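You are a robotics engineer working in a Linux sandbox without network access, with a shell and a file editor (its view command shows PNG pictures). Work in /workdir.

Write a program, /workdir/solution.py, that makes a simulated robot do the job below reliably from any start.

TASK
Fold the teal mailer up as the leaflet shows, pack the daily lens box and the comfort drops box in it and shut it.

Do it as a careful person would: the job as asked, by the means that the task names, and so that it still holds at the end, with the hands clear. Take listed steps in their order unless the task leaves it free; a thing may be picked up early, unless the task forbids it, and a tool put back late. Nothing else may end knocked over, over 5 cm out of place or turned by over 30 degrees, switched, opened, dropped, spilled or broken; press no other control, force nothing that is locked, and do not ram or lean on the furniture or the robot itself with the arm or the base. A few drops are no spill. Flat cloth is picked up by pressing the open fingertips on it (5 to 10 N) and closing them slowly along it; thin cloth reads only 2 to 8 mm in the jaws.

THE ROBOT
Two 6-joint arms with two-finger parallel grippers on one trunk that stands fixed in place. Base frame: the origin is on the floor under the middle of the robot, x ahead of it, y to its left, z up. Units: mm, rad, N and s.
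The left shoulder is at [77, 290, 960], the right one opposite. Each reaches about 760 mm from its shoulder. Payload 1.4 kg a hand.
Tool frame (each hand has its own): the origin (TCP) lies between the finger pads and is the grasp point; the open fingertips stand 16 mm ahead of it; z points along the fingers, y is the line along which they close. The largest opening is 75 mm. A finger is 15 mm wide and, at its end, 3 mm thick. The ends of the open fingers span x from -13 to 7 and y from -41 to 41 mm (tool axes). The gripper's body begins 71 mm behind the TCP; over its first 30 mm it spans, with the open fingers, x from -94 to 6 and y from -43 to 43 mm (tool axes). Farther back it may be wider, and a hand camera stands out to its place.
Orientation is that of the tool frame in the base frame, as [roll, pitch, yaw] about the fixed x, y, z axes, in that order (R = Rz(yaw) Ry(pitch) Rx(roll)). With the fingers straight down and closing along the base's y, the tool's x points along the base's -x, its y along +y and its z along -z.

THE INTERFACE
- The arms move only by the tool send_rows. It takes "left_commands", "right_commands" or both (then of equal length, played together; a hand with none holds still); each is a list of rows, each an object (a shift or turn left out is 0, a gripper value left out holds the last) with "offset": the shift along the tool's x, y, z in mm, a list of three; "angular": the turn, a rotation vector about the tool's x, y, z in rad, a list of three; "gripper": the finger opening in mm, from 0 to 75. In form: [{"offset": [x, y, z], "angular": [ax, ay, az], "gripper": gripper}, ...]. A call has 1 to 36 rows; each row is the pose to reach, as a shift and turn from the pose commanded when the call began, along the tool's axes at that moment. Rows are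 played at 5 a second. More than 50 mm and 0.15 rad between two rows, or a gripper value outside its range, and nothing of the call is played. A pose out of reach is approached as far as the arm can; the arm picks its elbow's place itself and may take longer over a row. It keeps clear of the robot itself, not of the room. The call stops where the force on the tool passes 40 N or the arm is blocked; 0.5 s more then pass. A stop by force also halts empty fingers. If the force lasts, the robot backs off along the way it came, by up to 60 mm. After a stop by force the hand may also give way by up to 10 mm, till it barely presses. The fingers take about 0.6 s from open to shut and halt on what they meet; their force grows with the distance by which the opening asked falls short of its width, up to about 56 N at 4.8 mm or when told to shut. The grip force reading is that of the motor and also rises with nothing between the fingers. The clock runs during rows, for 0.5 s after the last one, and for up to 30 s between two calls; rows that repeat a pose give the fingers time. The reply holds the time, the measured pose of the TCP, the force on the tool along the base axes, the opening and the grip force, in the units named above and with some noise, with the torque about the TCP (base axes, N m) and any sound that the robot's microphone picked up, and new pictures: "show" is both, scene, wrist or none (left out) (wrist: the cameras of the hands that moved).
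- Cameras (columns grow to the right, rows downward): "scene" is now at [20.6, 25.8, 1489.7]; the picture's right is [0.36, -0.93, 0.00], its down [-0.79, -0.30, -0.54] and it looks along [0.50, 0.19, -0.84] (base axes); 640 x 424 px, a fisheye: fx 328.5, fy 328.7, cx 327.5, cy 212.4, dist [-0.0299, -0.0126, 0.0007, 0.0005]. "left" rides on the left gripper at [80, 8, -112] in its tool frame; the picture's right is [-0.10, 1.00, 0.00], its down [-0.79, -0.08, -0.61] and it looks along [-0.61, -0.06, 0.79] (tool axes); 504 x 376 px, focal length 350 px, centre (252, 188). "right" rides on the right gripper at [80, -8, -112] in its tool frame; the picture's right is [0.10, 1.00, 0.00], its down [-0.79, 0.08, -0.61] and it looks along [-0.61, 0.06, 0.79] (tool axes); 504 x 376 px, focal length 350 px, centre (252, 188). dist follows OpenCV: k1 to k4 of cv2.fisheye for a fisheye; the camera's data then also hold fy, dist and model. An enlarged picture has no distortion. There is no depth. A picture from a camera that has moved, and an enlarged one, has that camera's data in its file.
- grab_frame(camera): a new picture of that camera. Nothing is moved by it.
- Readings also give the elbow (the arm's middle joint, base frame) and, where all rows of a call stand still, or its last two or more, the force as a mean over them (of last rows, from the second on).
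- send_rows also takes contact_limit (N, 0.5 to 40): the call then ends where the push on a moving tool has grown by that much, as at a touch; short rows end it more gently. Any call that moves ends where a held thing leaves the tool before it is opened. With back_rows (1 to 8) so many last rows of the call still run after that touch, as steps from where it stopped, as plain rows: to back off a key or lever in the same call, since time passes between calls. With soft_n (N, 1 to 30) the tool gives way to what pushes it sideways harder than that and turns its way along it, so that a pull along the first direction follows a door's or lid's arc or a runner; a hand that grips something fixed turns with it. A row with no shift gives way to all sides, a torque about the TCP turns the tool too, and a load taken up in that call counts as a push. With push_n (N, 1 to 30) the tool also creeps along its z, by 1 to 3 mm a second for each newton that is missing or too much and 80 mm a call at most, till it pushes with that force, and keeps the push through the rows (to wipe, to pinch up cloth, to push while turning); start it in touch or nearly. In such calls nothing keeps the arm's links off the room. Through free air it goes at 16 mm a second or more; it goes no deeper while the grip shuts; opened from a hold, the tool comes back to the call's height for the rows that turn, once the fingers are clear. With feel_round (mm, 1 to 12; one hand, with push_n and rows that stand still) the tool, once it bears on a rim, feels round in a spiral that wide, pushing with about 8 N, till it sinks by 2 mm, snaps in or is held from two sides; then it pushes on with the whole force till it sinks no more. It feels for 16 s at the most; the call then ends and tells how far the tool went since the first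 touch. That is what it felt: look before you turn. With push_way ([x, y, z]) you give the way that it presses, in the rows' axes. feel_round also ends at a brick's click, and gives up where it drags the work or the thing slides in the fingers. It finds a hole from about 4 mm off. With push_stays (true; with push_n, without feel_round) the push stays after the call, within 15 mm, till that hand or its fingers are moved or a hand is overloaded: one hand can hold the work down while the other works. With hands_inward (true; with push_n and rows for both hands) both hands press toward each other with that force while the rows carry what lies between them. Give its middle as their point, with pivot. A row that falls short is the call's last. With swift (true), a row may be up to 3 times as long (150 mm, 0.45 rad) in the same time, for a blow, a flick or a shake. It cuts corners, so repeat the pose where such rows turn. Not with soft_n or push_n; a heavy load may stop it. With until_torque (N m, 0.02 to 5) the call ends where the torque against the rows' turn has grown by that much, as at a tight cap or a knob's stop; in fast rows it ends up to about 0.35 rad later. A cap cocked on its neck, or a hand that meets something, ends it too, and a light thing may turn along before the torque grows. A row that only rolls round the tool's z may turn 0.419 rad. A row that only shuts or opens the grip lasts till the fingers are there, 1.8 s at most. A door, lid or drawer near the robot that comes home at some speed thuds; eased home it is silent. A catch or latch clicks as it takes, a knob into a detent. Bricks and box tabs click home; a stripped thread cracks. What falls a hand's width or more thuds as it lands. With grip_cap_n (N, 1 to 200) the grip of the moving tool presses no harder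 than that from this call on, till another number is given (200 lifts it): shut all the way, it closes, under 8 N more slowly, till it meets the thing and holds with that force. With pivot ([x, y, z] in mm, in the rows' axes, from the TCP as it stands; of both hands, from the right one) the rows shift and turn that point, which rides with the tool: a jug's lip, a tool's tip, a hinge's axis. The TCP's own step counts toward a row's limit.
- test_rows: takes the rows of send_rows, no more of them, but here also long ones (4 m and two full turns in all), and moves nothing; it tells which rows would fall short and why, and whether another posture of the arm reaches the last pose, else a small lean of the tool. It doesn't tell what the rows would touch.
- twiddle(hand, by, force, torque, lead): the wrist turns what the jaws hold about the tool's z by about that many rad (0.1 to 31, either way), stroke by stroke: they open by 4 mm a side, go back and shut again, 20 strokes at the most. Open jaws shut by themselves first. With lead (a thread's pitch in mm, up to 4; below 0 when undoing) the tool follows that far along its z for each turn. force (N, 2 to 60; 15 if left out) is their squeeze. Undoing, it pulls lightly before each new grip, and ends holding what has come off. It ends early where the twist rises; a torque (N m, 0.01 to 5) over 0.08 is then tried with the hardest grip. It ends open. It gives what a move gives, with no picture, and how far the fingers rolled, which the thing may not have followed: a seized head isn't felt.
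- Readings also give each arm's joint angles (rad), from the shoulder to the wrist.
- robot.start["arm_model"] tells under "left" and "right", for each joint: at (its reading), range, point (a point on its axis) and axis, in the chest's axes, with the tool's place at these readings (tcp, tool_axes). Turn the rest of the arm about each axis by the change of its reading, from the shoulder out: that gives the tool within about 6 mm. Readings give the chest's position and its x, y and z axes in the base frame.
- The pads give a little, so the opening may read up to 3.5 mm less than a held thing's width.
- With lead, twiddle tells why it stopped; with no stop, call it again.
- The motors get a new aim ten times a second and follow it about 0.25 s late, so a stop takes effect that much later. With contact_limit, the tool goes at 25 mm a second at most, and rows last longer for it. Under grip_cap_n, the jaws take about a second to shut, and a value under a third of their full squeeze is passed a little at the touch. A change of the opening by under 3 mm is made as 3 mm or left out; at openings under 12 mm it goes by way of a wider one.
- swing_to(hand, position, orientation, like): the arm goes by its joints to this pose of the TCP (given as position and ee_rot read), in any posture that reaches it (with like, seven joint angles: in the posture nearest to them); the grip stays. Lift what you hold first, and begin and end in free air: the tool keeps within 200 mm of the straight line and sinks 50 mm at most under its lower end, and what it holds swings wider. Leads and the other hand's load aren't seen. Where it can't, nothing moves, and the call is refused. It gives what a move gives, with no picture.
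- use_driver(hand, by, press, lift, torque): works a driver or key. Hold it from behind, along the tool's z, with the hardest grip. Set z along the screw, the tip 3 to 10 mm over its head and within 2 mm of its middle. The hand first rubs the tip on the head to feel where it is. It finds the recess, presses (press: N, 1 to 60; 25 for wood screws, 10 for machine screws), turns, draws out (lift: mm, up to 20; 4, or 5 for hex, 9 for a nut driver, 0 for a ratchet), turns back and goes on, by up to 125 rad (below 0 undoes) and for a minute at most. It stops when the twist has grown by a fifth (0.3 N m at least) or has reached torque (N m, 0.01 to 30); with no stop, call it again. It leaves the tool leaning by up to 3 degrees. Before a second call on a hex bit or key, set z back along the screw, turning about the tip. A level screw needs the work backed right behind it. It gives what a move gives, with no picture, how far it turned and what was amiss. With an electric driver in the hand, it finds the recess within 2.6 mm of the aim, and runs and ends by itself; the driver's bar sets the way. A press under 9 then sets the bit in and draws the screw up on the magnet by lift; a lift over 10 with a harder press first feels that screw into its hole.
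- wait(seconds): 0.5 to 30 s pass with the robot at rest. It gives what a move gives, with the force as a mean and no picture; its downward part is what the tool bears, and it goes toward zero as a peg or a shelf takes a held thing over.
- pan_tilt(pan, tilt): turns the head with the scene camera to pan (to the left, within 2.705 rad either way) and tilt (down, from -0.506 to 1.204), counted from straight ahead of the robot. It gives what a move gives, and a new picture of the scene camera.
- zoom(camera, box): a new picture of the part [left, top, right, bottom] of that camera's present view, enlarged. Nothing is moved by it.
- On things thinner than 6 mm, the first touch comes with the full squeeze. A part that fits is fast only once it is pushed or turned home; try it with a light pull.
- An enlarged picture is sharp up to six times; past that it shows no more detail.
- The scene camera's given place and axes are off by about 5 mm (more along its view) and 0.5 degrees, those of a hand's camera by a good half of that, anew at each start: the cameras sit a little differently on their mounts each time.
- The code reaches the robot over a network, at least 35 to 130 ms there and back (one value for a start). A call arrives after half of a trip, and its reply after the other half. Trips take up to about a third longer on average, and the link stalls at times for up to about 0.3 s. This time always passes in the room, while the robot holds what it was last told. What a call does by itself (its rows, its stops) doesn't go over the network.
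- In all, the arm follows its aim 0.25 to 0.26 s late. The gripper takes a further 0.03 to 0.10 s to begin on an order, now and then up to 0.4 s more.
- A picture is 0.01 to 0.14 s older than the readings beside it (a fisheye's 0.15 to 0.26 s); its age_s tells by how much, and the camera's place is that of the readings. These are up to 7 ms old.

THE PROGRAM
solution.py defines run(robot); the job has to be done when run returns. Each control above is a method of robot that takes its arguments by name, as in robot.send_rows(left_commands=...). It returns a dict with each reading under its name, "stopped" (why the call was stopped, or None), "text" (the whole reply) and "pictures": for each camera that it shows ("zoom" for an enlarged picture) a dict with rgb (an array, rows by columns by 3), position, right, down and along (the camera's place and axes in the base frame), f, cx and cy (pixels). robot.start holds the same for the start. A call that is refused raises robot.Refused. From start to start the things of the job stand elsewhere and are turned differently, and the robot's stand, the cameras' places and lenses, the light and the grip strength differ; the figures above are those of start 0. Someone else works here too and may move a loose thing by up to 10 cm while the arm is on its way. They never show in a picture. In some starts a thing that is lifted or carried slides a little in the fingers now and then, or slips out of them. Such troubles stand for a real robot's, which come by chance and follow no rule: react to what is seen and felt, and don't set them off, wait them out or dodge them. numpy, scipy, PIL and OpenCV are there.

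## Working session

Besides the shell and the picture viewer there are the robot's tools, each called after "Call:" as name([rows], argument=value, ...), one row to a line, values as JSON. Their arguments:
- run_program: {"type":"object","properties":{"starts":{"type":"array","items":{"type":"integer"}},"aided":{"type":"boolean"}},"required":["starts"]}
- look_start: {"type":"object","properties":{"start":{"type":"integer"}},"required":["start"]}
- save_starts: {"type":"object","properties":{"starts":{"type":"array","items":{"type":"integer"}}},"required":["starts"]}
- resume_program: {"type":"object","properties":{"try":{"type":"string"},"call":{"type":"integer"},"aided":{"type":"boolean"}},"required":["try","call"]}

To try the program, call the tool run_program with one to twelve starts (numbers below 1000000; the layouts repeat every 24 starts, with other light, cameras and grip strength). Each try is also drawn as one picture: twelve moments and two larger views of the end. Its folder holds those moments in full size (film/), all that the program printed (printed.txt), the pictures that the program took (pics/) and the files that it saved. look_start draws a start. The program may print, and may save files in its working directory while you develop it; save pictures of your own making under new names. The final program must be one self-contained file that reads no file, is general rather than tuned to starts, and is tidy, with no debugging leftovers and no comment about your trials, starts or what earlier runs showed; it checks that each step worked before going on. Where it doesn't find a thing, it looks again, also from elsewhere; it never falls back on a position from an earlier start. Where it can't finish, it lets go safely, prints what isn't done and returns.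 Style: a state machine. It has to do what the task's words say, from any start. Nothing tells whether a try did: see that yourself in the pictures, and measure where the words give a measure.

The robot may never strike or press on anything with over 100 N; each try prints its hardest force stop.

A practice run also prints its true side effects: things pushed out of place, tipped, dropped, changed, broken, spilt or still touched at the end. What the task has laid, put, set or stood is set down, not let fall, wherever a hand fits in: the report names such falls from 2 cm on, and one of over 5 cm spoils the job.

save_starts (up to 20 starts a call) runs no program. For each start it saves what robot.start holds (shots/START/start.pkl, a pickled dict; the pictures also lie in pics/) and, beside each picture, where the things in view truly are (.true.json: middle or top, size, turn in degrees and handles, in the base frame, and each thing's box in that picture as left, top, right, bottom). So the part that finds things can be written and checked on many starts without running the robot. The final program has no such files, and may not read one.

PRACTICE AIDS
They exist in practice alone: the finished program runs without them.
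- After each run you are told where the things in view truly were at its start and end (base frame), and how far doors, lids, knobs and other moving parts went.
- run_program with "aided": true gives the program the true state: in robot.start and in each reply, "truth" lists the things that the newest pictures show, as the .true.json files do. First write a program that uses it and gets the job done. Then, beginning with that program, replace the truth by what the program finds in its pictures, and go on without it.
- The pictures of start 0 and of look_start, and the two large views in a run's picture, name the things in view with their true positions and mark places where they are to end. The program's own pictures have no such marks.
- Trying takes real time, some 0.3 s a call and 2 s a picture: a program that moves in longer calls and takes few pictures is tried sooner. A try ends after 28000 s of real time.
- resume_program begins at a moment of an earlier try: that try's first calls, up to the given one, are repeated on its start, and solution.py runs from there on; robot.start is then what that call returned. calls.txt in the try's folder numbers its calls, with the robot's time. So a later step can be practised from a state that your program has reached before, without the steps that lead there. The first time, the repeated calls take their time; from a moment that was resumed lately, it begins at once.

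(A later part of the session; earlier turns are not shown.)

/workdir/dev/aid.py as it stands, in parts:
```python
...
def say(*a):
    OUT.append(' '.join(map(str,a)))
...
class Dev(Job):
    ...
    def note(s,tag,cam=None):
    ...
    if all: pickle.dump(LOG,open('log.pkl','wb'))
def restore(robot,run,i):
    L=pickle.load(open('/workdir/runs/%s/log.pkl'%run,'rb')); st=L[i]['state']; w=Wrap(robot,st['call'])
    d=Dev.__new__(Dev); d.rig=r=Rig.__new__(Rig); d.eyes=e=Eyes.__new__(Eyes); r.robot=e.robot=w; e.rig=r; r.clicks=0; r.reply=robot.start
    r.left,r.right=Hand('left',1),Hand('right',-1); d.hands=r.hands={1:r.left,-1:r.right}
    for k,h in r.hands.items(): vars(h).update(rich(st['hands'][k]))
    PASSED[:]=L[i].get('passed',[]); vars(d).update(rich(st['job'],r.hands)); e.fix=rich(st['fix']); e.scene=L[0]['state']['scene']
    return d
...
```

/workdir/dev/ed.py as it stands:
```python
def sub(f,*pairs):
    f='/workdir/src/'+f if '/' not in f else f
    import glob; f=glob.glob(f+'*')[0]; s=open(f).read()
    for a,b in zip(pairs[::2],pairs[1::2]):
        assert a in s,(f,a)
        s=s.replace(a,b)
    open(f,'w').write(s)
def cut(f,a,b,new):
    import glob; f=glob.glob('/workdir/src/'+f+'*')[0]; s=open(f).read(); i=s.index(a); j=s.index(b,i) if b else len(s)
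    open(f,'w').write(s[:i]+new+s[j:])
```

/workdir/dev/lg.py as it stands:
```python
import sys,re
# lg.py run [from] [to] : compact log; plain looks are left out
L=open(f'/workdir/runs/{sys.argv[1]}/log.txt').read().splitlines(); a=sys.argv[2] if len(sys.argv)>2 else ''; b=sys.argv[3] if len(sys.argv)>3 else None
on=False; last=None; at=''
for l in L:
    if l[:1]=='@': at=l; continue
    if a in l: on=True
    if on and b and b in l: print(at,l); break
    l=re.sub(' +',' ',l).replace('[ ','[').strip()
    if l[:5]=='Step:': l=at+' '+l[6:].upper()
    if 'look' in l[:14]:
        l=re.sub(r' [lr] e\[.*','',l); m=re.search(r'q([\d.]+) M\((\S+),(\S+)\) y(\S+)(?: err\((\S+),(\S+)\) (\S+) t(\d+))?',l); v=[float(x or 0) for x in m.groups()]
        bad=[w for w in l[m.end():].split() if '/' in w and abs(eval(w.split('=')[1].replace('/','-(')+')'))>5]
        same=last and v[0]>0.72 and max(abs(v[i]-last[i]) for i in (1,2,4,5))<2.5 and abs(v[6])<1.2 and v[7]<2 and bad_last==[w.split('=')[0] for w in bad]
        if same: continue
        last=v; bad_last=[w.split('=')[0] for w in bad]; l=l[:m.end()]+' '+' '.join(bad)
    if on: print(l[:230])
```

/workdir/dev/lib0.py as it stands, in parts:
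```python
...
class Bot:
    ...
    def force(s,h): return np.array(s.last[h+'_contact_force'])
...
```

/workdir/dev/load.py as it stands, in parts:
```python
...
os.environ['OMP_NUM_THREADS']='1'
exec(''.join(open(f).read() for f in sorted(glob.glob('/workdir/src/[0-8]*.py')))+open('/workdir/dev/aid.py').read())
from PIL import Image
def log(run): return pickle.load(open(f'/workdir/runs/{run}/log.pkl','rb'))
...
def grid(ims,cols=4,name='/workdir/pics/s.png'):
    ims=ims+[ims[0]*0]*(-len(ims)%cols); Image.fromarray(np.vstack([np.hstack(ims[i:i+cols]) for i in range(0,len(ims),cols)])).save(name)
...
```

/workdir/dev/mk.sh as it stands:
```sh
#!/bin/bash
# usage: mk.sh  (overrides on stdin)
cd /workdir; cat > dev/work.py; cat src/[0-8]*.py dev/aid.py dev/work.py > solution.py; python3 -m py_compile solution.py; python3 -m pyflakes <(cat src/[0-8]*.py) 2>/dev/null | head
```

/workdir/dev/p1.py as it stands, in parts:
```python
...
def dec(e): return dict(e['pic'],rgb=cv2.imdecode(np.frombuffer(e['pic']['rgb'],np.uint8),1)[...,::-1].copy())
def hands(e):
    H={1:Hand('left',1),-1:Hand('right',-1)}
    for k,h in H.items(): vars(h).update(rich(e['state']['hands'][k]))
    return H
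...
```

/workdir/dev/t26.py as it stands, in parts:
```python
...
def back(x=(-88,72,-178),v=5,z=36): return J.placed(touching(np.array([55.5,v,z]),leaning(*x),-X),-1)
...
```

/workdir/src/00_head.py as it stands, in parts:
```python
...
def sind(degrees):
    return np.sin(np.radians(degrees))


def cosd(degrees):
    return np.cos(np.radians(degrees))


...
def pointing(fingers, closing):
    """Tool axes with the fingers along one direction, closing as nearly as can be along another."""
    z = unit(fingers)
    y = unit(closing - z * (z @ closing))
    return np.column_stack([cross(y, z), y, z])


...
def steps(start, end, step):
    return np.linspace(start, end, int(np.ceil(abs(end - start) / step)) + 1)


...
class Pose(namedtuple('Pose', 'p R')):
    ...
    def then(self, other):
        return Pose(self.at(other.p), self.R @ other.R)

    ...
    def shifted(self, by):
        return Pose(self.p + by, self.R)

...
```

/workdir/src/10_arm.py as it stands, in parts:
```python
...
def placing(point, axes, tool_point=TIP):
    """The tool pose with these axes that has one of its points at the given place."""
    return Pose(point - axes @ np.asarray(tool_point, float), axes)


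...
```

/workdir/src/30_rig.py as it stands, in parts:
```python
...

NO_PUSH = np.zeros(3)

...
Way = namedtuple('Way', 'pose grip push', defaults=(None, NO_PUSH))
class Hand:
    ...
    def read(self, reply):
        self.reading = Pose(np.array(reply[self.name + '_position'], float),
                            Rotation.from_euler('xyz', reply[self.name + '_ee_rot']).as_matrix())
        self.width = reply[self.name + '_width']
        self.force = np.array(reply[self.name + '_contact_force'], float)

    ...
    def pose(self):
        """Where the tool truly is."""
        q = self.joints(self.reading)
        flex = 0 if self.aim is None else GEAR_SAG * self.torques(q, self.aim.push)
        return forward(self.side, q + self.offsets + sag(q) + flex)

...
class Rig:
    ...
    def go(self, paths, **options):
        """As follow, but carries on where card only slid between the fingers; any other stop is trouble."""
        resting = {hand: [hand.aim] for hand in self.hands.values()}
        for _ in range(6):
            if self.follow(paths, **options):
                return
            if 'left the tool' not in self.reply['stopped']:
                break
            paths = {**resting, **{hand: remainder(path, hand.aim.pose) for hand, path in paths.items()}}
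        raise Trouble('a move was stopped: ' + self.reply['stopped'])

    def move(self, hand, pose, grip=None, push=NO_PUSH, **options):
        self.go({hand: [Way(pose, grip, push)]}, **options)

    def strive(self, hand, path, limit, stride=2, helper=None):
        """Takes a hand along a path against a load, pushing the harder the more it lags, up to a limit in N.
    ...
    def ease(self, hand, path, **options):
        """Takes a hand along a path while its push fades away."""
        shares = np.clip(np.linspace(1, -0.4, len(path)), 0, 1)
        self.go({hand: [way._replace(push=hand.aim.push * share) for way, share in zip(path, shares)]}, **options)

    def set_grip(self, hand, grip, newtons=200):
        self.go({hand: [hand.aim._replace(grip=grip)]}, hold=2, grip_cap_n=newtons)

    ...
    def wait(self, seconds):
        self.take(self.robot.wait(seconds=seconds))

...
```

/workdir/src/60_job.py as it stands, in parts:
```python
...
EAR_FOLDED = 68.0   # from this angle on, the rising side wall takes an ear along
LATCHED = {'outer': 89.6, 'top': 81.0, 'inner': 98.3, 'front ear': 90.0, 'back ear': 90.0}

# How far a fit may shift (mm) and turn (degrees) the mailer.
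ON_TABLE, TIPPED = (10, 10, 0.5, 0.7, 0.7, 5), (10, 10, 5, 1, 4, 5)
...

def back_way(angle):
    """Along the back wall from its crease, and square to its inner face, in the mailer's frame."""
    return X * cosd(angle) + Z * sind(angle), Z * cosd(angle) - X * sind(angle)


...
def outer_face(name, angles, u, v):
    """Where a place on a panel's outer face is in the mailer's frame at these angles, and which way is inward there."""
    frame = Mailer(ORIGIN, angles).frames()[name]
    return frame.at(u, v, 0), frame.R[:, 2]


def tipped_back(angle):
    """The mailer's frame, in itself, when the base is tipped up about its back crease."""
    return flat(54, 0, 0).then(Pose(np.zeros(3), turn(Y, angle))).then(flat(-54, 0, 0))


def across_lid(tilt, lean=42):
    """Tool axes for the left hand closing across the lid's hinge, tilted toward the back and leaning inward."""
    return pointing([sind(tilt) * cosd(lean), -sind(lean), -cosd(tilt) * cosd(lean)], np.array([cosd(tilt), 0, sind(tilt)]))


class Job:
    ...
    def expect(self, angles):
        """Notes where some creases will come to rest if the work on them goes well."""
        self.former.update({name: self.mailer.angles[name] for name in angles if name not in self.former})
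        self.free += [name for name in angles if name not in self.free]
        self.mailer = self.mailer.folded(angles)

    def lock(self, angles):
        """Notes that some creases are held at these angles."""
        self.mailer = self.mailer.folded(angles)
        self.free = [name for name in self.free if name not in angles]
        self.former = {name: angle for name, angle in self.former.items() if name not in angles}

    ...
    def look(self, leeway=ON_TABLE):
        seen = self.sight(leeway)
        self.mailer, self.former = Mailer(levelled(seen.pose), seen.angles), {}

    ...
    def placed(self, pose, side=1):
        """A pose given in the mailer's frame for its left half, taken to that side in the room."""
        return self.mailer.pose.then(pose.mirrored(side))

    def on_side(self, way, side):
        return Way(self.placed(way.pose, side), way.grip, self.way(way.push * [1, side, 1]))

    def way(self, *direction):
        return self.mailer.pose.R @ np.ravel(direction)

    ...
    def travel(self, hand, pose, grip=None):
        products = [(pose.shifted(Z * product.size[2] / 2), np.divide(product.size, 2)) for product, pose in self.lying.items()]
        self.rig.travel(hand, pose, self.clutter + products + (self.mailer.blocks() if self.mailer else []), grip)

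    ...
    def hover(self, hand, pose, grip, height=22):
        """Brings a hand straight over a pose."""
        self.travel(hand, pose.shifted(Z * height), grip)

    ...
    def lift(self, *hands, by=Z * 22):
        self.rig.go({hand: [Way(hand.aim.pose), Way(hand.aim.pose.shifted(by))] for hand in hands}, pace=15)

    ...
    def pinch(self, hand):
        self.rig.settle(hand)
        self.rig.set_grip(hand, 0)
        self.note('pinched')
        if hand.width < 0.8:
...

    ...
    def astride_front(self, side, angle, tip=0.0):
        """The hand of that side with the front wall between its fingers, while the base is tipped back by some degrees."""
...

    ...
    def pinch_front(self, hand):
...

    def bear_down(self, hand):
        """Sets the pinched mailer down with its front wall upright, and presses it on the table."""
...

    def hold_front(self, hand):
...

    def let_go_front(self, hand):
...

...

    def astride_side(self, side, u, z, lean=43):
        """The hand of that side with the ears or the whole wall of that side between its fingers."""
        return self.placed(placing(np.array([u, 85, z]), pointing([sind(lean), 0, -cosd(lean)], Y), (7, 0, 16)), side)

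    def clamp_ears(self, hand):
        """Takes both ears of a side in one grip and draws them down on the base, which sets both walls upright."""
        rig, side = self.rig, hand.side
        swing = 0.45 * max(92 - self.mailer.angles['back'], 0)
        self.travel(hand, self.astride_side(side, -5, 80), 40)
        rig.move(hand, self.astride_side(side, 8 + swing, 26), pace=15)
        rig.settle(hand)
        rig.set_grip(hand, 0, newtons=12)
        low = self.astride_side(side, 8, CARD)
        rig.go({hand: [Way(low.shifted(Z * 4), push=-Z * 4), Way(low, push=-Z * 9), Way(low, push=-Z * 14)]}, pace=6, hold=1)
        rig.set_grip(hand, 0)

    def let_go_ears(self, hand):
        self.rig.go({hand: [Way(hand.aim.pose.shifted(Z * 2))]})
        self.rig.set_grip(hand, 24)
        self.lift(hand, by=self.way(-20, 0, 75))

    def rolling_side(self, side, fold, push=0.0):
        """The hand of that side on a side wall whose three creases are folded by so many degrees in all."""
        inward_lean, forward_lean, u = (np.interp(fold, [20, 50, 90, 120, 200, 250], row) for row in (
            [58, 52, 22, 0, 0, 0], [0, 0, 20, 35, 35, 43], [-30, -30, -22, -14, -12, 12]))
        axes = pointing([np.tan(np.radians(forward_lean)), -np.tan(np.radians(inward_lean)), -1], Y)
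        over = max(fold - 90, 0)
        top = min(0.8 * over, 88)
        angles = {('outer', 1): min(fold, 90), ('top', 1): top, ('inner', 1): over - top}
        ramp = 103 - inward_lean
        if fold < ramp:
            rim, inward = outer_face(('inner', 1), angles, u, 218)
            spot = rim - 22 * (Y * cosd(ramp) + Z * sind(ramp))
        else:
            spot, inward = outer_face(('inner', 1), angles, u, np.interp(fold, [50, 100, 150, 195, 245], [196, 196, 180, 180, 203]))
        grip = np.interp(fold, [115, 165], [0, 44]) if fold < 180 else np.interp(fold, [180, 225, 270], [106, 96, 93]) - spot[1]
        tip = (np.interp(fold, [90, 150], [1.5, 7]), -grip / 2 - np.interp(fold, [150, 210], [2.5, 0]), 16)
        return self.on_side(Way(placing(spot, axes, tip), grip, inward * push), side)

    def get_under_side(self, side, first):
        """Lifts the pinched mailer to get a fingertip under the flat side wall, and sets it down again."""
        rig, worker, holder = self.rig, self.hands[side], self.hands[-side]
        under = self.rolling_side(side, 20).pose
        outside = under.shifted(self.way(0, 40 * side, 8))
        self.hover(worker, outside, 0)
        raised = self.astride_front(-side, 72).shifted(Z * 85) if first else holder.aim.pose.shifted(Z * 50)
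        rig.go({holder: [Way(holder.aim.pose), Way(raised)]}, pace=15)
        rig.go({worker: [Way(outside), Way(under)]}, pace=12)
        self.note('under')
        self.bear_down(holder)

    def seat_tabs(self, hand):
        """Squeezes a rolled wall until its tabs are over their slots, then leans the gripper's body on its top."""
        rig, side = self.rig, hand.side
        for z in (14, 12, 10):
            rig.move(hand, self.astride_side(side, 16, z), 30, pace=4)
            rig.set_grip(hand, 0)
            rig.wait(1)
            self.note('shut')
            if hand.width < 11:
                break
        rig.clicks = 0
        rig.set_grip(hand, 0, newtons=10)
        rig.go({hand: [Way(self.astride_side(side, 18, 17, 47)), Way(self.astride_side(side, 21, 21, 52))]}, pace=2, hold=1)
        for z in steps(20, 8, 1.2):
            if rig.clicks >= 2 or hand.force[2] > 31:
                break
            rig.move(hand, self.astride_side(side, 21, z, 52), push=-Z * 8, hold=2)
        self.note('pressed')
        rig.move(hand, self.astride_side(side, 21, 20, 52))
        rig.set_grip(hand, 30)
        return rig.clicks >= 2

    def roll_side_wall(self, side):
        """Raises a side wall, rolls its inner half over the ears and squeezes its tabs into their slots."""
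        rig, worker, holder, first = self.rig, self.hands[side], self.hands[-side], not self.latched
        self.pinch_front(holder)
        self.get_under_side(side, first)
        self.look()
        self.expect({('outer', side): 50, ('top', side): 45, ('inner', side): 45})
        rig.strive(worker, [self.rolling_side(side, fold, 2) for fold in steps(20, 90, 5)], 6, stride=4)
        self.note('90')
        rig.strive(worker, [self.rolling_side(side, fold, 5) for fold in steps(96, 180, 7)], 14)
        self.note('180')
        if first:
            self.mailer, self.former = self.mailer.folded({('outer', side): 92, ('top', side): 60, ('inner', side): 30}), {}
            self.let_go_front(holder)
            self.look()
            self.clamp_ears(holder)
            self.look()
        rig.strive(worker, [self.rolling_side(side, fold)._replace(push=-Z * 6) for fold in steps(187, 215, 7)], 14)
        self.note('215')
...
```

```bash
cd /workdir && cat dev/ed.py && cat > /tmp/e.py <<'EOF'
import sys; sys.path.insert(0,'dev')
from ed import *
cut('60','    def clamp_ears(self, hand):','    def let_go_ears','''    def astride_back_ear(self, side, angle):
        """The hand of that side with the back ear alone between its fingers, while the back wall is at this angle."""
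        return self.placed(tipped_back(90 - angle).then(astride_side(29, 25, 45)), side)

    def hold_back_ear(self, hand):
        """Takes a back ear and draws it down on the base, which sets the back wall upright."""
        rig, side, first = self.rig, hand.side, self.mailer.angles['back']
        astride = self.astride_back_ear(side, first)
        self.travel(hand, astride.shifted(-60 * astride.R[:, 2]), 36)
        rig.move(hand, astride, pace=15)
        self.pinch(hand)
        self.expect({'back': 90})
        rig.go({hand: [Way(self.astride_back_ear(side, first + share * (91 - first)), push=-Z * 10 * share) for share in steps(0, 1, 0.2)]})
        rig.move(hand, hand.aim.pose, push=-Z * 16, hold=1)

''')
cut('60','    def let_go_ears','    def rolling_side','''    def let_go_back_ear(self, hand):
        self.rig.go({hand: [Way(hand.aim.pose)]})
        self.rig.set_grip(hand, 24)
        self.lift(hand, by=self.way(-40, 0, 55))

''')
cut('60','    def astride_side(self','    def astride_back_ear','')
sub('60','''def across_lid(''','''def astride_side(u, z, lean):
    """The left hand with the left ears or the whole left wall between its fingers, which point down and to the back."""
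    return placing(np.array([u, 85, z]), pointing([sind(lean), 0, -cosd(lean)], Y), (7, 0, 16))


def across_lid(''')
cut('60','    def get_under_side','@@END' if 0 else '    def seat_tabs','''    def round_side(self, side, angle):
        """The hand of that side wide open round a curled side wall, one finger against its outer face."""
        spot, inward = outer_face(('outer', 1), {('outer', 1): angle}, -14, 138)
        axes = pointing([np.interp(angle, [35, 90], [0.3, 0.6]), np.interp(angle, [35, 90], [-1.2, -0.55]), -1], Y)
        return self.on_side(Way(placing(spot, axes, (7, 37.5, 16)), 75, 2 * inward), side)

    def raise_flat_side(self, side):
        """Lifts the mailer to get a fingertip under a flat side wall, sets it down, and raises and curls the wall."""
        rig, worker, holder = self.rig, self.hands[side], self.hands[-side]
        under = self.rolling_side(side, 20).pose
        outside = under.shifted(self.way(0, 40 * side, 8))
        self.pinch_front(holder)
        self.hover(worker, outside, 0)
        raised = holder.aim.pose.shifted(Z * 50) if self.latched else self.astride_front(-side, 72).shifted(Z * 85)
        rig.go({holder: [Way(holder.aim.pose), Way(raised)]}, pace=15)
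        rig.go({worker: [Way(outside), Way(under)]}, pace=12)
        self.note('under')
        self.bear_down(holder)
        self.look()
        self.expect(of_side(SPRUNG, side))
        rig.strive(worker, [self.rolling_side(side, fold, 2) for fold in steps(20, 90, 5)], 6, stride=4)
        self.note('90')
        rig.strive(worker, [self.rolling_side(side, fold, 5) for fold in steps(96, 180, 7)], 14)
        self.note('180')
        return 187

    def raise_curled_side(self, side):
        """Pushes a side wall that has sprung back upright again, and gets a fingertip on its inner half."""
        rig, worker = self.rig, self.hands[side]
        self.hold_front(self.hands[-side])
        first = self.mailer.angles['outer', side] - 10
        start = self.round_side(side, first).pose
        self.travel(worker, start.shifted(-45 * start.R[:, 2]), 75)
        rig.move(worker, start, pace=12)
        self.note('round')
        rig.strive(worker, [self.round_side(side, angle) for angle in steps(first, 90, 5)], 6, stride=4)
        self.note('90')
        rig.go({worker: [self.rolling_side(side, 195)]}, pace=6)
        self.note('195')
        return 200

''')
s=open('src/60_job.py').read()
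i=s.index('    def seat_tabs')
s=s[:i]+'''    def seat_tabs(self, hand):
        """Squeezes a rolled wall until its tabs are over their slots, then leans the gripper's body on its top."""
        def astride(*place):
            return self.placed(astride_side(*place), hand.side)

        rig = self.rig
        for z in (14, 12, 10):
            rig.move(hand, astride(16, z, 43), 30, pace=4)
            rig.set_grip(hand, 0)
            rig.wait(1)
            self.note('shut')
            if hand.width < 11:
                break
        rig.clicks = 0
        rig.set_grip(hand, 0, newtons=10)
        rig.go({hand: [Way(astride(18, 17, 47)), Way(astride(21, 21, 52))]}, pace=2, hold=1)
        for z in steps(20, 8, 1.2):
            if rig.clicks >= 2 or hand.force[2] > 31:
                break
            rig.move(hand, astride(21, z, 52), push=-Z * 8, hold=2)
        self.note('pressed')
        rig.move(hand, astride(21, 20, 52))
        rig.set_grip(hand, 30)
        return rig.clicks >= 2

    def roll_side_wall(self, side):
        """Raises a side wall, rolls its inner half over the ears and squeezes its tabs into their slots."""
        rig, worker, holder, angles = self.rig, self.hands[side], self.hands[-side], self.mailer.angles
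        fold = self.raise_curled_side(side) if angles['top', side] + angles['inner', side] > 45 else self.raise_flat_side(side)
        let_go = self.let_go_front if self.latched else self.let_go_back_ear
        if not self.latched:
            self.expect({('outer', side): 90, ('top', side): 65, ('inner', side): fold - 160})
            self.let_go_front(holder)
            self.look()
            self.hold_back_ear(holder)
            self.note('held')
            self.look()
            self.expect(of_side(SPRUNG, side))
        rig.strive(worker, [self.rolling_side(side, fold)._replace(push=-Z * 6) for fold in steps(fold, 215, 7)], 14)
        self.note('215')
        rig.ease(worker, [self.rolling_side(side, fold) for fold in steps(222, 250, 7)])
        self.note('250')
        if self.seat_tabs(worker):
            self.latched.append(side)
            self.lock(of_side(LATCHED, side))
        self.lift(worker, by=self.way(-45, 0, 65))
        let_go(holder)
        if len(self.latched) == 2:
            self.lock({'front': 90, 'back': 91})
'''
open('src/60_job.py','w').write(s)
sub('60',"""'back ear': 90.0}
""","""'back ear': 90.0}
SPRUNG = {'outer': 50.0, 'top': 42.0, 'inner': 68.0}     # a rolled wall that is let go without its tabs in their slots
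""",'''def back_way(''','''def of_side(angles, side):
    return {(name, side): angle for name, angle in angles.items()}


def back_way(''')
sub('30','''        resting = {hand: [hand.aim] for hand in self.hands.values()}
''','''        overloaded = {hand: [hand.aim._replace(push=hand.aim.push + Z * (hand.force[2] - HARDEST_HOLD + 3))]
                      for hand in self.hands.values() if hand.force[2] > HARDEST_HOLD}
        paths = {**overloaded, **paths}
        resting = {**{hand: [hand.aim] for hand in self.hands.values()}, **overloaded}
''','''NO_PUSH = np.zeros(3)''','''HARDEST_HOLD = 32.0     # a hand that holds the work down eases off above this reading, well short of a stop by force
NO_PUSH = np.zeros(3)''')
EOF
python3 /tmp/e.py && python3 - <<'EOF'
s=open('/workdir/dev/aid.py').read()
s=s.replace('''def restore(robot,run,i):
    L=pickle''','''def restore(robot,*runs):
    if not isinstance(runs[-1],int):
        found=[(abs(e['state']['clock']-robot.start['clock'])+sum(np.abs(np.array(e['state']['hands'][k]['reading'][1])-robot.start[n+'_position']).max() for k,n in ((1,'left'),(-1,'right'))),r,i) for r in runs for i,e in enumerate(pickle.load(open('/workdir/runs/%s/log.pkl'%r,'rb'))) if e['tag']=='choose']
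        runs=min(found)[1:]; say('resumed',min(found))
    run,i=runs
    L=pickle''')
open('/workdir/dev/aid.py','w').write(s)
EOF
echo "TRIES_A_STEP=2; RESUME=('060_start0','060_start1','060_start3','060_start11')" | dev/mk.sh; cat dev/mock2.py; time python3 dev/mock2.py 0 3 11
```

```text
def sub(f,*pairs):
    f='/workdir/src/'+f if '/' not in f else f
    import glob; f=glob.glob(f+'*')[0]; s=open(f).read()
    for a,b in zip(pairs[::2],pairs[1::2]):
        assert a in s,(f,a)
        s=s.replace(a,b)
    open(f,'w').write(s)
def cut(f,a,b,new):
    import glob; f=glob.glob('/workdir/src/'+f+'*')[0]; s=open(f).read(); i=s.index(a); j=s.index(b,i) if b else len(s)
    open(f,'w').write(s[:i]+new+s[j:])
# dry run of the whole machine with a kinematic robot and perception that echoes the belief
import sys,io,contextlib,copy,collections
exec(''.join(open(f).read() for f in sorted(__import__('glob').glob('/workdir/src/[0-8]*.py')))); import pickle,time,traceback
src=open('/workdir/dev/mock.py').read(); ns=globals(); Rot=Rotation
exec(src[src.index('class Mock'):src.index('W={};')].replace("if min(g,b)<10:","if min(g,b)<6:").replace("if x.filename=='<string>'][2]","if x.filename=='<string>' and x.name in dir(Job) and x.name!='work'][0]").replace("s.st[h+'_width']=r['gripper']","s.st[h+'_width']=max(r['gripper'],J.held.get(h,0))"))
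class K(Job):
    held={}
    def note(s,*a): pass
    def sight(s,leeway=None): return s.mailer
    def find(s,p): return s.lying.setdefault(p,s.P[p])
    def survey(s):
        for h in s.hands.values(): s.rig.anchor(h)
        s.park(); s.mailer=Mailer(s.M); y=np.clip(s.M.p[1],-BENCH_SHIFT,BENCH_SHIFT); s.edge=on_table(s.E,y,0); s.bench=on_table(max(BENCH_X,s.E+85),y,0); s.clutter=s.C
    def pick_up(s,p):
        global find_product
        find_product=lambda *a: s.lying[p]; s.eyes.from_hand=lambda h:None; return Job.pick_up(s,p)
    def check_grip(s,p): pass
    def pinch(s,h): s.rig.settle(h); s.rig.set_grip(h,0)
    def under_hand(s,h,p,e,t): return e
    def seat_tabs(s,h): Job.seat_tabs(s,h); return True
    def pack(s,p): Job.pack(s,p); s.inside=p
    def lies_inside(s,p): return getattr(s,'inside',None) is p
LAY={0:(289,(461,-58,4),(450,282,140),(468,-362,-164),(652,387),(617,-518)),1:(292,(483,-112,-28),(498,208,85),(438,-487,-11),(652,337),(640,-480)),3:(222,(405,-84,4),(367,257,-1),(411,-413,107),(602,337),(600,-500)),
 6:(299,(476,39,15),(433,411,13),(473,-291,-51),(652,487),(650,-400)),7:(305,(460,-26,-12),(481,321,100),(492,-336,144),(652,400),(650,-480)),9:(237,(433,83,2),(435,349,10),(412,-283,-123),(602,487),(620,-380)),10:(297,(473,-134,4),(481,179,-64),(479,-438,-124),(652,290),(650,-560)),11:(243,(413,138,5),(445,401,125),(424,-233,-119),(602,537),(644,-346))}
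for n in map(int,sys.argv[1:]):
    e,M,a,b,c,d=LAY[n]; W={}; m=Mock(0); m.Refused=RuntimeError; J=K(m); J.E=e; J.M=on_table(*M); J.P={LENS:on_table(*a),DROPS:on_table(*b)}
    J.C=[(on_table(*c,0),[100,105,60]),(on_table(*d,0),[110,110,60]),(on_table(M[0]+340,0,0),[50,700,300])]
    o=io.StringIO(); t=time.time()
    class MM(Machine):
        def work(s):
            try: return Machine.work(s)
            except Trouble as e: print('Trouble from',s.step.name,[(f.name,f.lineno) for f in traceback.extract_tb(e.__traceback__)][2:5]); raise
    try:
        with contextlib.redirect_stdout(o): MM(J).run()
    except Exception as e: print('ERR',[(f.name,f.lineno) for f in traceback.extract_tb(e.__traceback__)][3:],repr(e))
    L=o.getvalue().splitlines(); print(n,len([l for l in L if l[:4]=='Step']),'steps',round(m.t),'s; cpu',round(time.time()-t),[l for l in L if l[:4]!='Step'][:6],L[-1:],W,flush=True)
0 18 steps 770 s; cpu 8 ['Done: the mailer is folded, packed and shut.'] ['Done: the mailer is folded, packed and shut.'] {}
3 19 steps 790 s; cpu 8 ['Done: the mailer is folded, packed and shut.'] ['Done: the mailer is folded, packed and shut.'] {}
11 19 steps 793 s; cpu 8 ['Done: the mailer is folded, packed and shut.'] ['Done: the mailer is folded, packed and shut.'] {}
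real	0m24.164s
user	0m24.118s
sys	0m0.089s
```

Call:
resume_program(try="060_start0", call=603, aided=true)

```text
start 0: the program ran to its end; ended at 847 s after 369 calls; force stops 0; side effects: none; picture: runs/061_start0/film.png
truly, at the start (base frame, mm): teal mailer middle [461.0, -58.0, 741.0], turned -86.0 degrees; daily lens box middle [450.0, 282.0, 750.0], turned 140.0 degrees; teal mailer inside top [465.0, -57.0, 743.0], turned -86.0 degrees; comfort drops box middle [468.0, -362.0, 749.0], turned -164.0 degrees; teal mailer left front ear middle [370.0, 45.0, 741.0], turned to -0.0 degrees (shut 90.0, open 0.0); teal mailer left inner wall middle [448.0, 131.0, 741.0], turned to 0.0 degrees (shut 90.0, open 0.0); teal mailer left wall top middle [450.0, 97.0, 741.0], turned to 0.0 degrees (shut 90.0, open 0.0); teal mailer left outer wall middle [453.0, 62.0, 741.0], turned to -0.0 degrees (shut 90.0, open 0.0); teal mailer front wall middle [376.0, -63.0, 741.0], turned to 0.0 degrees (shut 90.0, open 0.0); teal mailer left back ear middle [537.0, 56.0, 741.0], turned to 0.0 degrees (shut 90.0, open 0.0); mailing box middle [617.0, -518.0, 770.0], turned 155.0 degrees; teal mailer back wall middle [546.0, -52.0, 741.0], turned to -0.0 degrees (shut 90.0, open 0.0); teal mailer right front ear middle [384.0, -172.0, 741.0], turned to -0.0 degrees (shut 90.0, open 0.0); teal mailer left lid wing middle [623.0, 53.0, 741.0], turned to 0.0 degrees (shut 90.0, open 0.0); teal mailer right inner wall middle [473.0, -246.0, 741.0], turned to 0.0 degrees (shut 90.0, open 0.0); teal mailer right outer wall middle [469.0, -177.0, 741.0], turned to -0.0 degrees (shut 90.0, open 0.0)
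truly, at the end (base frame, mm): teal mailer middle [382.0, -51.0, 741.0], turned -90.0 degrees; daily lens box middle [428.0, 360.0, 750.0], turned 143.0 degrees; teal mailer inside top [386.0, -51.0, 743.0], turned -90.0 degrees; comfort drops box middle [378.0, -434.0, 749.0], turned -180.0 degrees; teal mailer right lid wing middle [453.0, -151.0, 855.0], turned to -0.1 degrees (shut 90.0, open 0.0); teal mailer right wall top middle [383.0, -136.0, 805.0], turned to 82.1 degrees (shut 90.0, open 0.0); teal mailer right inner wall middle [383.0, -132.0, 774.0], turned to 97.2 degrees (shut 90.0, open 0.0); mailing box middle [617.0, -518.0, 770.0], turned 155.0 degrees; orange t-shirt middle [652.0, 387.0, 768.0], its own corners (two of the hem, then the upper outer ends) [[589.0, 405.0, 742.0], [618.0, 318.0, 742.0], [648.0, 291.0, 741.0], [608.0, 469.0, 741.0]], the middle of its top edge [752.0, 366.0, 742.0], 20% lying open
truly, parts that move: teal mailer left front ear turns from 90 (shut) to 0 (open) degrees: -0 at the start, -30.7 to 154.6 on the way, 89.5 at the end; teal mailer left inner wall turns from 90 (shut) to 0 (open) degrees: 0 at the start, 0 to 110.9 on the way, 97.8 at the end; teal mailer left wall top turns from 90 (shut) to 0 (open) degrees: 0 at the start, 0 to 98.6 on the way, 81.5 at the end; teal mailer left outer wall turns from 90 (shut) to 0 (open) degrees: -0 at the start, -0.1 to 90.9 on the way, 89.6 at the end; teal mailer front wall turns from 90 (shut) to 0 (open) degrees: 0 at the start, -3.3 to 147.7 on the way, 89 at the end; teal mailer left back ear turns from 90 (shut) to 0 (open) degrees: 0 at the start, -1.1 to 147.6 on the way, 89.5 at the end; teal mailer back wall turns from 90 (shut) to 0 (open) degrees: -0 at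 the start, -0.4 to 103.2 on the way, 89.2 at the end; teal mailer right front ear turns from 90 (shut) to 0 (open) degrees: -0 at the start, -30.7 to 155.1 on the way, 89.5 at the end
Trouble: the daily lens box is not where it was
Trouble: the daily lens box is not where it was
Not done: pack the daily lens box and what comes after it.
```

```bash
cd /workdir; ls -d runs/06*
```

```text
runs/060_start0
runs/060_start1
runs/060_start11
runs/060_start3
runs/061_start0
```

```bash
cd /workdir; python3 dev/lg.py 061_start0 'roll the left' | head -90
```

```text
@603 [0] t=567.1 ROLL THE LEFT SIDE WALL IN
[1] look q0.96 M(393,-52) y-1 err(5,0) -0.3 t0 
. pinched r e[0 1 1] F[3 1 0] w2.1
[2] under: M(386,-54,807) y-2 t17 Lbe=86 Lfe=90 Rbe=84 Rfe=85 back=65 front=56 | l e[-1 -1 1] F[3 2 -2] w0.0 r e[-1 -2 -1] F[3 1 -1] w2.1
[3] look q0.82 M(396,-52) y-2 err(6,0) -0.2 t0 Lo=0/14 Lt=0/7 Li=0/7
[4] 90: M(390,-52,742) y-2 t0 Lbe=87 Lfe=90 Li=5 Lo=85 Lt=5 Lw=4 Rbe=84 Rfe=85 back=65 front=87 | l e[3 1 0] F[-1 0 -3] w0.0 P[0 -1 0] r e[0 -2 -1] F[-1 2 24] w2.1 P[0 0 -20]
[5] 180: M(390,-52,741) y-2 t0 Lbe=99 Lfe=92 Li=26 Lo=90 Lt=70 Lw=4 Rbe=84 Rfe=85 back=65 front=87 | l e[0 4 -2] F[-3 5 8] w46.5 P[-1 0 -3] r e[0 -2 -1] F[-1 2 23] w2.1 P[0 0 -20]
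[6] look q0.93 M(395,-52) y-2 err(5,-0) -0.1 t0 Lfe=90/96 Lbe=87/100 Lo=66/91 Lt=62/70
. pinched l e[1 2 -2] F[-2 4 7] w46.8 P[-1 0 -3] r e[0 0 -1] F[1 0 0] w2.1
[7] held: M(389,-56,742) y-2 t0 Lbe=90 Lfe=90 Li=22 Lo=90 Lt=74 Lw=4 Rbe=90 Rfe=85 back=90 | l e[-1 -2 -2] F[1 1 4] w46.8 P[-1 0 -3] r e[-1 -1 -2] F[-6 0 23] w2.1 P[0 0 -16]
[8] look q0.92 M(395,-55) y-3 err(6,1) -0.6 t0 Lo=66/90 Lt=62/74
[9] 215: M(389,-55,742) y-2 t0 Lbe=90 Lfe=90 Li=27 Lo=90 Lt=98 Lw=4 Rbe=90 Rfe=85 back=90 | l e[0 0 -2] F[1 -2 1] w44.1 P[1 1 -2] r e[-1 -1 -2] F[-5 0 22] w2.1 P[0 0 -16]
[10] 250: M(391,-55,742) y-3 t0 Lbe=90 Lfe=90 Li=53 Lo=90 Lt=99 Lw=4 Rbe=88 Rfe=85 back=90 | l e[-1 -3 0] F[-2 1 3] w30.3 r e[-1 -1 -2] F[-4 0 23] w2.1 P[0 0 -16]
[11] shut: M(392,-55,742) y-4 t0 Lbe=90 Lfe=90 Li=111 Lo=90 Lt=69 Lw=4 Rbe=88 Rfe=85 back=90 | l e[3 0 3] F[-2 0 4] w8.4 r e[0 -2 -2] F[-3 -1 23] w2.1 P[0 0 -16]
SOUND ['heard: click, click']
[12] pressed: M(391,-56,741) y-3 t0 Lbe=90 Lfe=90 Li=99 Lo=90 Lt=81 Lw=4 Rbe=89 Rfe=85 back=90 | l e[-3 -3 -1] F[0 -1 19] w9.3 P[0 0 -8] r e[0 -1 -2] F[-5 0 24] w2.1 P[0 0 -16]
[13] look q0.86 M(404,-52) y-5 err(6,-0) -0.1 t0 
@733 [16] t=663.1 BRING THE MAILER WITHIN REACH
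. pinched r e[0 0 0] F[2 1 0] w2.1
[18] look q0.85 M(386,-50) y-1 err(6,-1) 0.0 t0 
@758 [21] t=685.5 ROLL THE RIGHT SIDE WALL IN
. pinched l e[0 1 0] F[2 -1 0] w2.1
[23] under: M(380,-47,794) y0 t0 Lbe=90 Lfe=90 Li=98 Lo=90 Lt=82 Lw=4 Rfe=85 back=90 front=88 | l e[-2 2 3] F[2 -2 -2] w2.1 r e[-3 -1 -1] F[1 -1 -2] w0.0
[24] look q0.71 M(386,-46) y0 err(7,1) 0.3 t1 Ro=0/12 Rt=0/6 Ri=0/6
[26] 90: M(379,-47,742) y0 t1 Lbe=90 Lfe=90 Li=98 Lo=90 Lt=82 Rbe=89 Rfe=89 Ri=5 Ro=85 Rt=5 front=88 | l e[-3 3 -1] F[-1 0 24] w2.1 P[0 0 -20] r e[1 -1 0] F[0 0 -1] w0.0 P[0 1 0]
[27] 180: M(379,-47,742) y0 t0 Lbe=90 Lfe=90 Li=98 Lo=90 Lt=82 Rbe=90 Rfe=90 Ri=7 Ro=90 Rt=86 front=88 | l e[-4 3 -1] F[-1 2 24] w2.1 P[0 0 -20] r e[-1 -2 -2] F[2 -1 2] w46.5 P[0 1 -3]
[28] 215: M(379,-47,742) y0 t0 Lbe=90 Lfe=90 Li=98 Lo=90 Lt=82 Rbe=90 Rfe=90 Ri=26 Ro=90 Rt=98 front=88 | l e[-3 3 -1] F[0 1 26] w2.1 P[0 0 -20] r e[0 0 -2] F[-1 1 1] w42.6 P[1 -1 -2]
[29] 250: M(379,-47,742) y0 t0 Lbe=90 Lfe=90 Li=98 Lo=90 Lt=82 Rbe=89 Rfe=89 Ri=56 Ro=89 Rt=98 back=90 front=88 | l e[-3 3 -1] F[-1 2 24] w2.1 P[0 0 -20] r e[-3 3 -1] F[-2 1 2] w30.0
[30] shut: M(381,-46,741) y1 t0 Lbe=90 Lfe=90 Li=98 Lo=90 Lt=82 Rbe=90 Rfe=90 Ri=107 Ro=90 Rt=73 back=88 front=87 | l e[-3 3 -1] F[0 1 24] w2.1 P[0 0 -20] r e[2 1 1] F[-4 -2 5] w8.4
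SOUND ['heard: click, click']
[31] pressed: M(381,-46,744) y1 t3 Lbe=90 Lfe=90 Li=98 Lo=90 Lt=82 Rbe=90 Rfe=90 Ri=99 Ro=90 Rt=82 back=89 front=90 | l e[-2 3 -1] F[0 1 24] w2.1 P[0 0 -20] r e[-1 3 -1] F[-4 0 22] w9.3 P[0 0 -8]
[32] look q0.80 M(387,-50) y1 err(6,0) -0.2 t0 
[33] find daily none true (428,360,750) y143 t0
@866 [36] t=763.4 BEND THE LID BACK
. pinched r e[0 0 1] F[-2 0 0] w2.1
[38] look q0.81 M(388,-50) y0 err(6,-0) -0.7 t3 
[39] opened: M(382,-50,741) y0 t0 Lbe=89 Lt=82 Lw=4 Rbe=89 Rfe=90 Ri=97 Ro=90 Rt=82 back=85 front=88 lid=-34 | l e[-3 1 -4] F[-4 2 3] w0.0 P[2 0 -2] r e[-1 -3 -1] F[-1 0 24] w2.1 P[0 0 -20]
[41] find daily none true (428,360,750) y143 t0
@914 [44] t=809.4 PACK THE DAILY LENS BOX
[46] find daily (431,363) y142 true (428,360,750) y143 t0
[47] find daily (433,363) y142 true (428,360,750) y143 t0
[48] find daily (418,356) y112 true (428,360,750) y143 t0
from [('pack', 1739), ('pick_up', 1688), ('under_hand', 1671)]
Trouble: the daily lens box is not where it was
at l e[1 0 -1] F[-3 0 1] w75.0
[49] trouble: M(382,-51,741) y0 t0 Lbe=90 Lfe=90 Li=98 Lo=90 Lt=82 Lw=4 Rfe=90 Ri=97 Ro=90 Rt=82 | l e[1 0 -1] F[-3 0 1] w75.0
[52] find daily none true (428,360,750) y143 t0
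[53] find daily (434,360) y142 true (428,360,750) y143 t0
@943 [55] t=827.6 PACK THE DAILY LENS BOX
[57] find daily (431,364) y142 true (428,360,750) y143 t0
[58] find daily (433,363) y142 true (428,360,750) y143 t0
[59] find daily (418,354) y110 true (428,360,750) y143 t0
from [('pack', 1739), ('pick_up', 1688), ('under_hand', 1671)]
Trouble: the daily lens box is not where it was
at l e[1 0 0] F[-2 1 1] w75.0
[60] trouble: M(382,-51,741) y0 t0 Lbe=90 Lfe=90 Li=98 Lo=90 Lt=82 Lw=4 Rfe=90 Ri=97 Ro=90 Rt=82 | l e[1 0 0] F[-2 1 1] w75.0
[63] find daily none true (428,360,750) y143 t0
[64] find daily (434,360) y142 true (428,360,750) y143 t0
Not done: pack the daily lens box and what comes after it.
end t=846.0
```

```bash
cd /workdir && cat dev/load.py dev/p1.py | head -70; cat src/45_things.py; cat src/50_eyes.py
```

```text
import glob,pickle,time,sys,os
os.environ['OMP_NUM_THREADS']='1'
exec(''.join(open(f).read() for f in sorted(glob.glob('/workdir/src/[0-8]*.py')))+open('/workdir/dev/aid.py').read())
from PIL import Image
def log(run): return pickle.load(open(f'/workdir/runs/{run}/log.pkl','rb'))
def given(d): return Pose(np.array(d['position'],float),Rotation.from_matrix(np.column_stack([d['right'],d['down'],d['along']])).as_matrix())
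def overlay(m,p,crop=True,size=480):
    im=np.clip(255*(p.rgb/1.3)**0.7,0,255).astype(np.uint8); im=(im*(0.6+0.4*p.clear[...,None])).astype(np.uint8)
    pa,pl,w=Sight(m,p).borders(); F=list(m.frames().values()); px=p.project(np.array([F[k].at(x) for k,x in zip(pa,pl)]))
    c=(px.min(0)+px.max(0))/2; h=(px.max(0)-px.min(0)).max()/2+25; k=size/2/h
    im=cv2.warpAffine(im,np.array([[k,0,size/2-k*c[0]],[0,k,size/2-k*c[1]]]),(size,size))
    for q in (px-c)*k+size/2: cv2.circle(im,(int(q[0]*8),int(q[1]*8)),8,(255,0,0),-1,cv2.LINE_AA,3)
    return im
def grid(ims,cols=4,name='/workdir/pics/s.png'):
    ims=ims+[ims[0]*0]*(-len(ims)%cols); Image.fromarray(np.vstack([np.hstack(ims[i:i+cols]) for i in range(0,len(ims),cols)])).save(name)
print=_print
exec(open('/workdir/dev/load.py').read())
def dec(e): return dict(e['pic'],rgb=cv2.imdecode(np.frombuffer(e['pic']['rgb'],np.uint8),1)[...,::-1].copy())
def hands(e):
    H={1:Hand('left',1),-1:Hand('right',-1)}
    for k,h in H.items(): vars(h).update(rich(e['state']['hands'][k]))
    return H
def pic(e):
    p=Picture(dec(e),rich(e['cam']))
    for h in hands(e).values(): p.blank_out(*arm_balls(h.side,h.joints(h.pose()),max(h.width,0)))
    return p


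Product = namedtuple('Product', 'name size colour')
LENS = Product('daily lens box', (108, 52, 20), lambda red, green, blue: np.minimum(blue, 2 * red) - green)
DROPS = Product('comfort drops box', (90, 45, 19), lambda red, green, blue: green - np.maximum(red, blue))
PRODUCTS = (LENS, DROPS)


def print_probes(size):
    """Points on a product's coloured print, each with its share of the area as a vector square to the face."""
    length, width, height = size
    points, areas = [], []
    for low, high, normal in (((-0.5, 0.14, 1), (0.5, 0.5, 1), Z), ((-0.5, -0.5, 1), (0.5, -0.46, 1), Z),
                              ((-0.5, -0.5, 0.64), (0.5, -0.5, 1), -Y), ((-0.5, 0.5, 0), (0.5, 0.5, 1), Y),
                              ((-0.5, -0.5, 0), (-0.5, 0.5, 1), -X), ((0.5, -0.5, 0), (0.5, 0.5, 1), X)):
        span = np.subtract(high, low) * size
        counts = np.maximum(np.round(span / 2), 1).astype(int)
        points.append(np.multiply(low, size) + (np.indices(counts).reshape(3, -1).T + 0.5) * span / counts)
        areas.append(np.tile(normal * span[span > 0].prod() / counts.prod(), (counts.prod(), 1)))
    return np.vstack(points), np.vstack(areas)


def find_product(product, picture, level=TABLE):
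    """The pose of a product that lies flat at some height, with its x along its length. None if it does not show."""
    vivid = product.colour(*cv2.split(picture.rgb)) / (picture.rgb.max(2) + 0.1)
    evidence = cv2.morphologyEx(np.clip((vivid - 0.1) / 0.1, -1, 1), cv2.MORPH_CLOSE, np.ones((3, 3))) * picture.clear
    points, areas = print_probes(product.size)

    def shown(x):
        pose = flat(*x, level)
        return picture.project(pose.map(points)), np.maximum(areas @ unit(pose.local(picture.pose.p)), 0)

    def cover(x):
        pixels, weights = shown(x)
        return weights @ sample(evidence, pixels)[:, 0]

    def centred(spot, yaw):
        pixels, weights = shown([*spot[:2], yaw])
        return np.array([*(2 * spot - picture.on_level(weights @ pixels / weights.sum(), spot[2]))[:2], yaw])

    _, _, stats, middles = cv2.connectedComponentsWithStats(np.uint8(evidence > 0))
    blobs, marks = (picture.on_level(pixels, level + product.size[2]) for pixels in (
        middles[1:][np.argsort(-stats[1:, cv2.CC_STAT_AREA])[:3]], np.argwhere(evidence > 0)[:, ::-1]))
    spots = [*blobs, *(marks[near].mean(0) for blob in blobs if (near := np.linalg.norm(marks - blob, axis=1) < 85).any())]
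    guesses = sorted((centred(spot, yaw) for spot in spots for yaw in range(0, 360, 10)), key=cover)[-6:]
    best = max((climb(cover, guess, (8, 4, 2, 1, 0.5)) for guess in guesses), key=cover, default=None)
    return flat(*best, level) if best is not None and cover(best) > 0.25 * shown(best)[1].sum() else None


def climb(score, x, strides):
    """The nearest peak of a function, found in ever smaller strides."""
    for stride in strides:
        for _ in range(12):
            best = max([x, *(x + stride * np.eye(len(x))), *(x - stride * np.eye(len(x)))], key=score)
            if best is x:
                break
            x = best
    return x


def find_edge(picture):
    """The table's front edge, where its dark side gives way to its top, with x pointing inward. None if it does not show."""
    across, along = np.arange(205, 360, 0.5), np.arange(-260, 261, 8.0)
    grid = np.stack(np.broadcast_arrays(across[:, None], along, 0), axis=-1)
    light, choices = np.log(picture.rgb.mean(2) + 0.02), []
    for yaw in steps(-8, 8, 0.25):
        profiles = sample(light, picture.project(on_table(0, 0, yaw).map(grid)))
        rises = np.percentile(profiles[6:] - profiles[:-6], 35, axis=1)
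        choices.append((rises.max(), across[np.argmax(rises) + 3], yaw))
    rise, distance, yaw = max(choices)
    return on_table(distance * cosd(yaw), distance * sind(yaw), yaw) if rise > 0.1 else None


def find_clutter(picture):
    """Blocks over everything round the work that is of a warm colour and so is neither table, mailer nor product."""
    cells = np.array(list(combinations(range(330, 700, 30), range(-660, 661, 30), [TABLE])))
    red, _, blue = sample(cv2.blur(picture.rgb, (9, 9)), picture.project(cells))[:, 0].T
    return [(ORIGIN.shifted(cell + Z * 32), [15, 15, 32]) for cell in cells[red - blue > 0.25 * red + 0.03]]
HEAD_TILT = 1.15
VIEW_RAY = np.array([-0.42, -0.04, 0.91])       # what the left hand's camera sees above the fingers, in tool axes
VIEWS_AN_ARM = 10

# One look at the flat blank from a hand: the joints' readings, and the camera's pose in the blank's frame.
Bearing = namedtuple('Bearing', 'hand joints blank camera')


class Eyes:
    """Takes pictures and places them in the frame in which the hands work."""

    def __init__(self, rig):
        self.rig, self.robot = rig, rig.robot
        self.fix = ORIGIN       # takes the scene camera from its given pose to its true one
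        self.scene = rig.take(self.robot.pan_tilt(pan=0.0, tilt=HEAD_TILT))['pictures']['scene']

    def picture(self, data, pose, masked=True):
        picture = Picture(data, pose)
        for hand in self.rig.hands.values() if masked else ():
            picture.blank_out(*arm_balls(hand.side, hand.joints(hand.pose()), max(hand.width, 0)))
        return picture

    def from_head(self, points, margin):
        """An enlarged picture of some points and of so many mm round them."""
        scene, local = self.scene, self.fix.then(given_pose(self.scene)).local(np.reshape(points, (-1, 3)))
        sideways = np.linalg.norm(local[:, :2], axis=1, keepdims=True) + 1e-9
        pixels = [scene['cx'], scene['cy']] + scene['f'] * local[:, :2] / sideways * np.arctan2(sideways, local[:, 2:])
        middle = (pixels.min(0) + pixels.max(0)) / 2
        half = max(np.ptp(pixels, axis=0).max() / 2 + margin * scene['f'] / 750, 54)
        box = np.clip([middle - half, middle + half], 0, scene['rgb'].shape[1::-1])
        data = self.robot.zoom(camera='scene', box=box.ravel().tolist())['pictures']['zoom']
        return self.picture(data, self.fix.then(given_pose(data)))

    def overview(self):
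        return self.from_head([(240, -480, TABLE), (240, 480, TABLE), (720, 0, TABLE)], 10)

    def from_hand(self, hand, masked=False):
        data = self.robot.grab_frame(camera=hand.name)['pictures'][hand.name]
        return self.picture(data, hand.pose().then(hand.mount), masked)

    def level(self, seen):
        """Corrects the scene camera so that a pose seen on the table comes to lie on it."""
        self.fix = levelled(seen).then(seen.inverted()).then(self.fix)

    def bearing(self, hand, blank):
        """Finds the flat blank in the picture of a hand that stands still. None if it does not show well."""
        picture, leeway = self.from_hand(hand, masked=True), (25, 25, 20, 4, 4, 4)
        seen = locate(Mailer(blank), picture, 72, (-6, -3, 0, 3, 6))
        seen = refine(seen, picture, [], leeway, (24, 16, 10, 6), sharp=True)[0]
        seen, share = refine(seen, picture, [], leeway, (4, 3, 3), sharp=True)
        if share > 0.8 and len(Sight(seen, picture).borders()[0]) > 90:
            return Bearing(hand, hand.joints(hand.reading), blank, seen.pose.inverted().then(picture.pose))
        return None

    def calibrate(self, bearings):
        """Finds the joints' offsets, the cameras' mounts and the scene camera's shift that explain the bearings."""
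        if min(sum(bearing.hand is hand for bearing in bearings) for hand in self.rig.hands.values()) < 6:
            raise Trouble('the hands\' cameras saw too little of the blank')
        first, centre = {hand: 12 * i for i, hand in enumerate(self.rig.hands.values())}, bearings[0].blank
        spread = np.array([*([0.03] * 6 + [3] * 3 + [0.006] * 3) * 2, 8, 8, 0.6])

        def unpack(x, hand):
            x = x[first[hand]:]
            return x[:6], Pose(x[6:9], rotation(x[9:12])).then(hand.mount)

        def shift(x):
            return centre.then(flat(*x[24:])).then(centre.inverted())

        def misfits(x):
            rows = []
            for hand, q, blank, camera in bearings:
                offsets, mount = unpack(x, hand)
                borne, seen = forward(hand.side, q + offsets + sag(q)), shift(x).then(blank).then(camera).then(mount.inverted())
                rows.append([*borne.at(TIP) - seen.at(TIP), *200 * rotation_vector(borne.R @ seen.R.T)])
            return np.array(rows)

        x = spread * least_squares(lambda z: np.append(misfits(z * spread), 0.7 * z), np.zeros(27), loss='soft_l1').x
        if np.median(np.linalg.norm(misfits(x)[:, :3], axis=1)) > 3:
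            raise Trouble('the views of the blank do not agree')
        for hand in first:
            hand.offsets, hand.mount = unpack(x, hand)
        self.fix = shift(x).then(self.fix)


def calibration_views(side, blank):
    """Poses from which a hand sees the flat blank well, with its joints set as differently as can be."""
    views = []
    for toward, tilt, camera, distance in combinations((-90, -45, 0, 90, 180), (0, 20, 35, 50), range(60, 241, 30), (280, 380)):
        pose = placing(np.zeros(3), leaning(toward, tilt, camera), np.array([80, 8, -112]) + distance * VIEW_RAY)
        steep, pose = (pose.R @ VIEW_RAY)[2] < -0.55, pose.mirrored(side).shifted(blank.at(50, 0, 0))
        if steep and joint_margin(side, pose) > 0.15:
            centres, radii = arm_balls(side, inverse(side, pose), 0)
            low, high = (centres - radii[:, None]).min(0), (centres + radii[:, None]).max(0)
            if low[2] > TABLE + 90 and low[0] > 130 and high[0] < blank.p[0] + 230 and max(-low[1] * side, -high[1] * side) < 330 \
                    and (distances(stacked(TRUNK), centres) - radii).min() > 60:
                views.append(inverse(side, pose))
    views, chosen = np.array(views), [0]
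    while len(chosen) < min(VIEWS_AN_ARM, len(views)):
        chosen.append(np.argmax(np.linalg.norm(views[:, None] - views[chosen], axis=2).min(1)))
    return [forward(side, q) for q in sorted(views[chosen], key=lambda q: q[5])]
```

```bash
cd /workdir && cat > /tmp/v.py <<'EOF'
exec(open('/workdir/dev/p1.py').read())
L=log('061_start0')
ims=[dec(L[i])['rgb'] for i in (46,47,48)]
grid(ims,3)
EOF
python3 /tmp/v.py
```

```text
(no output)
```

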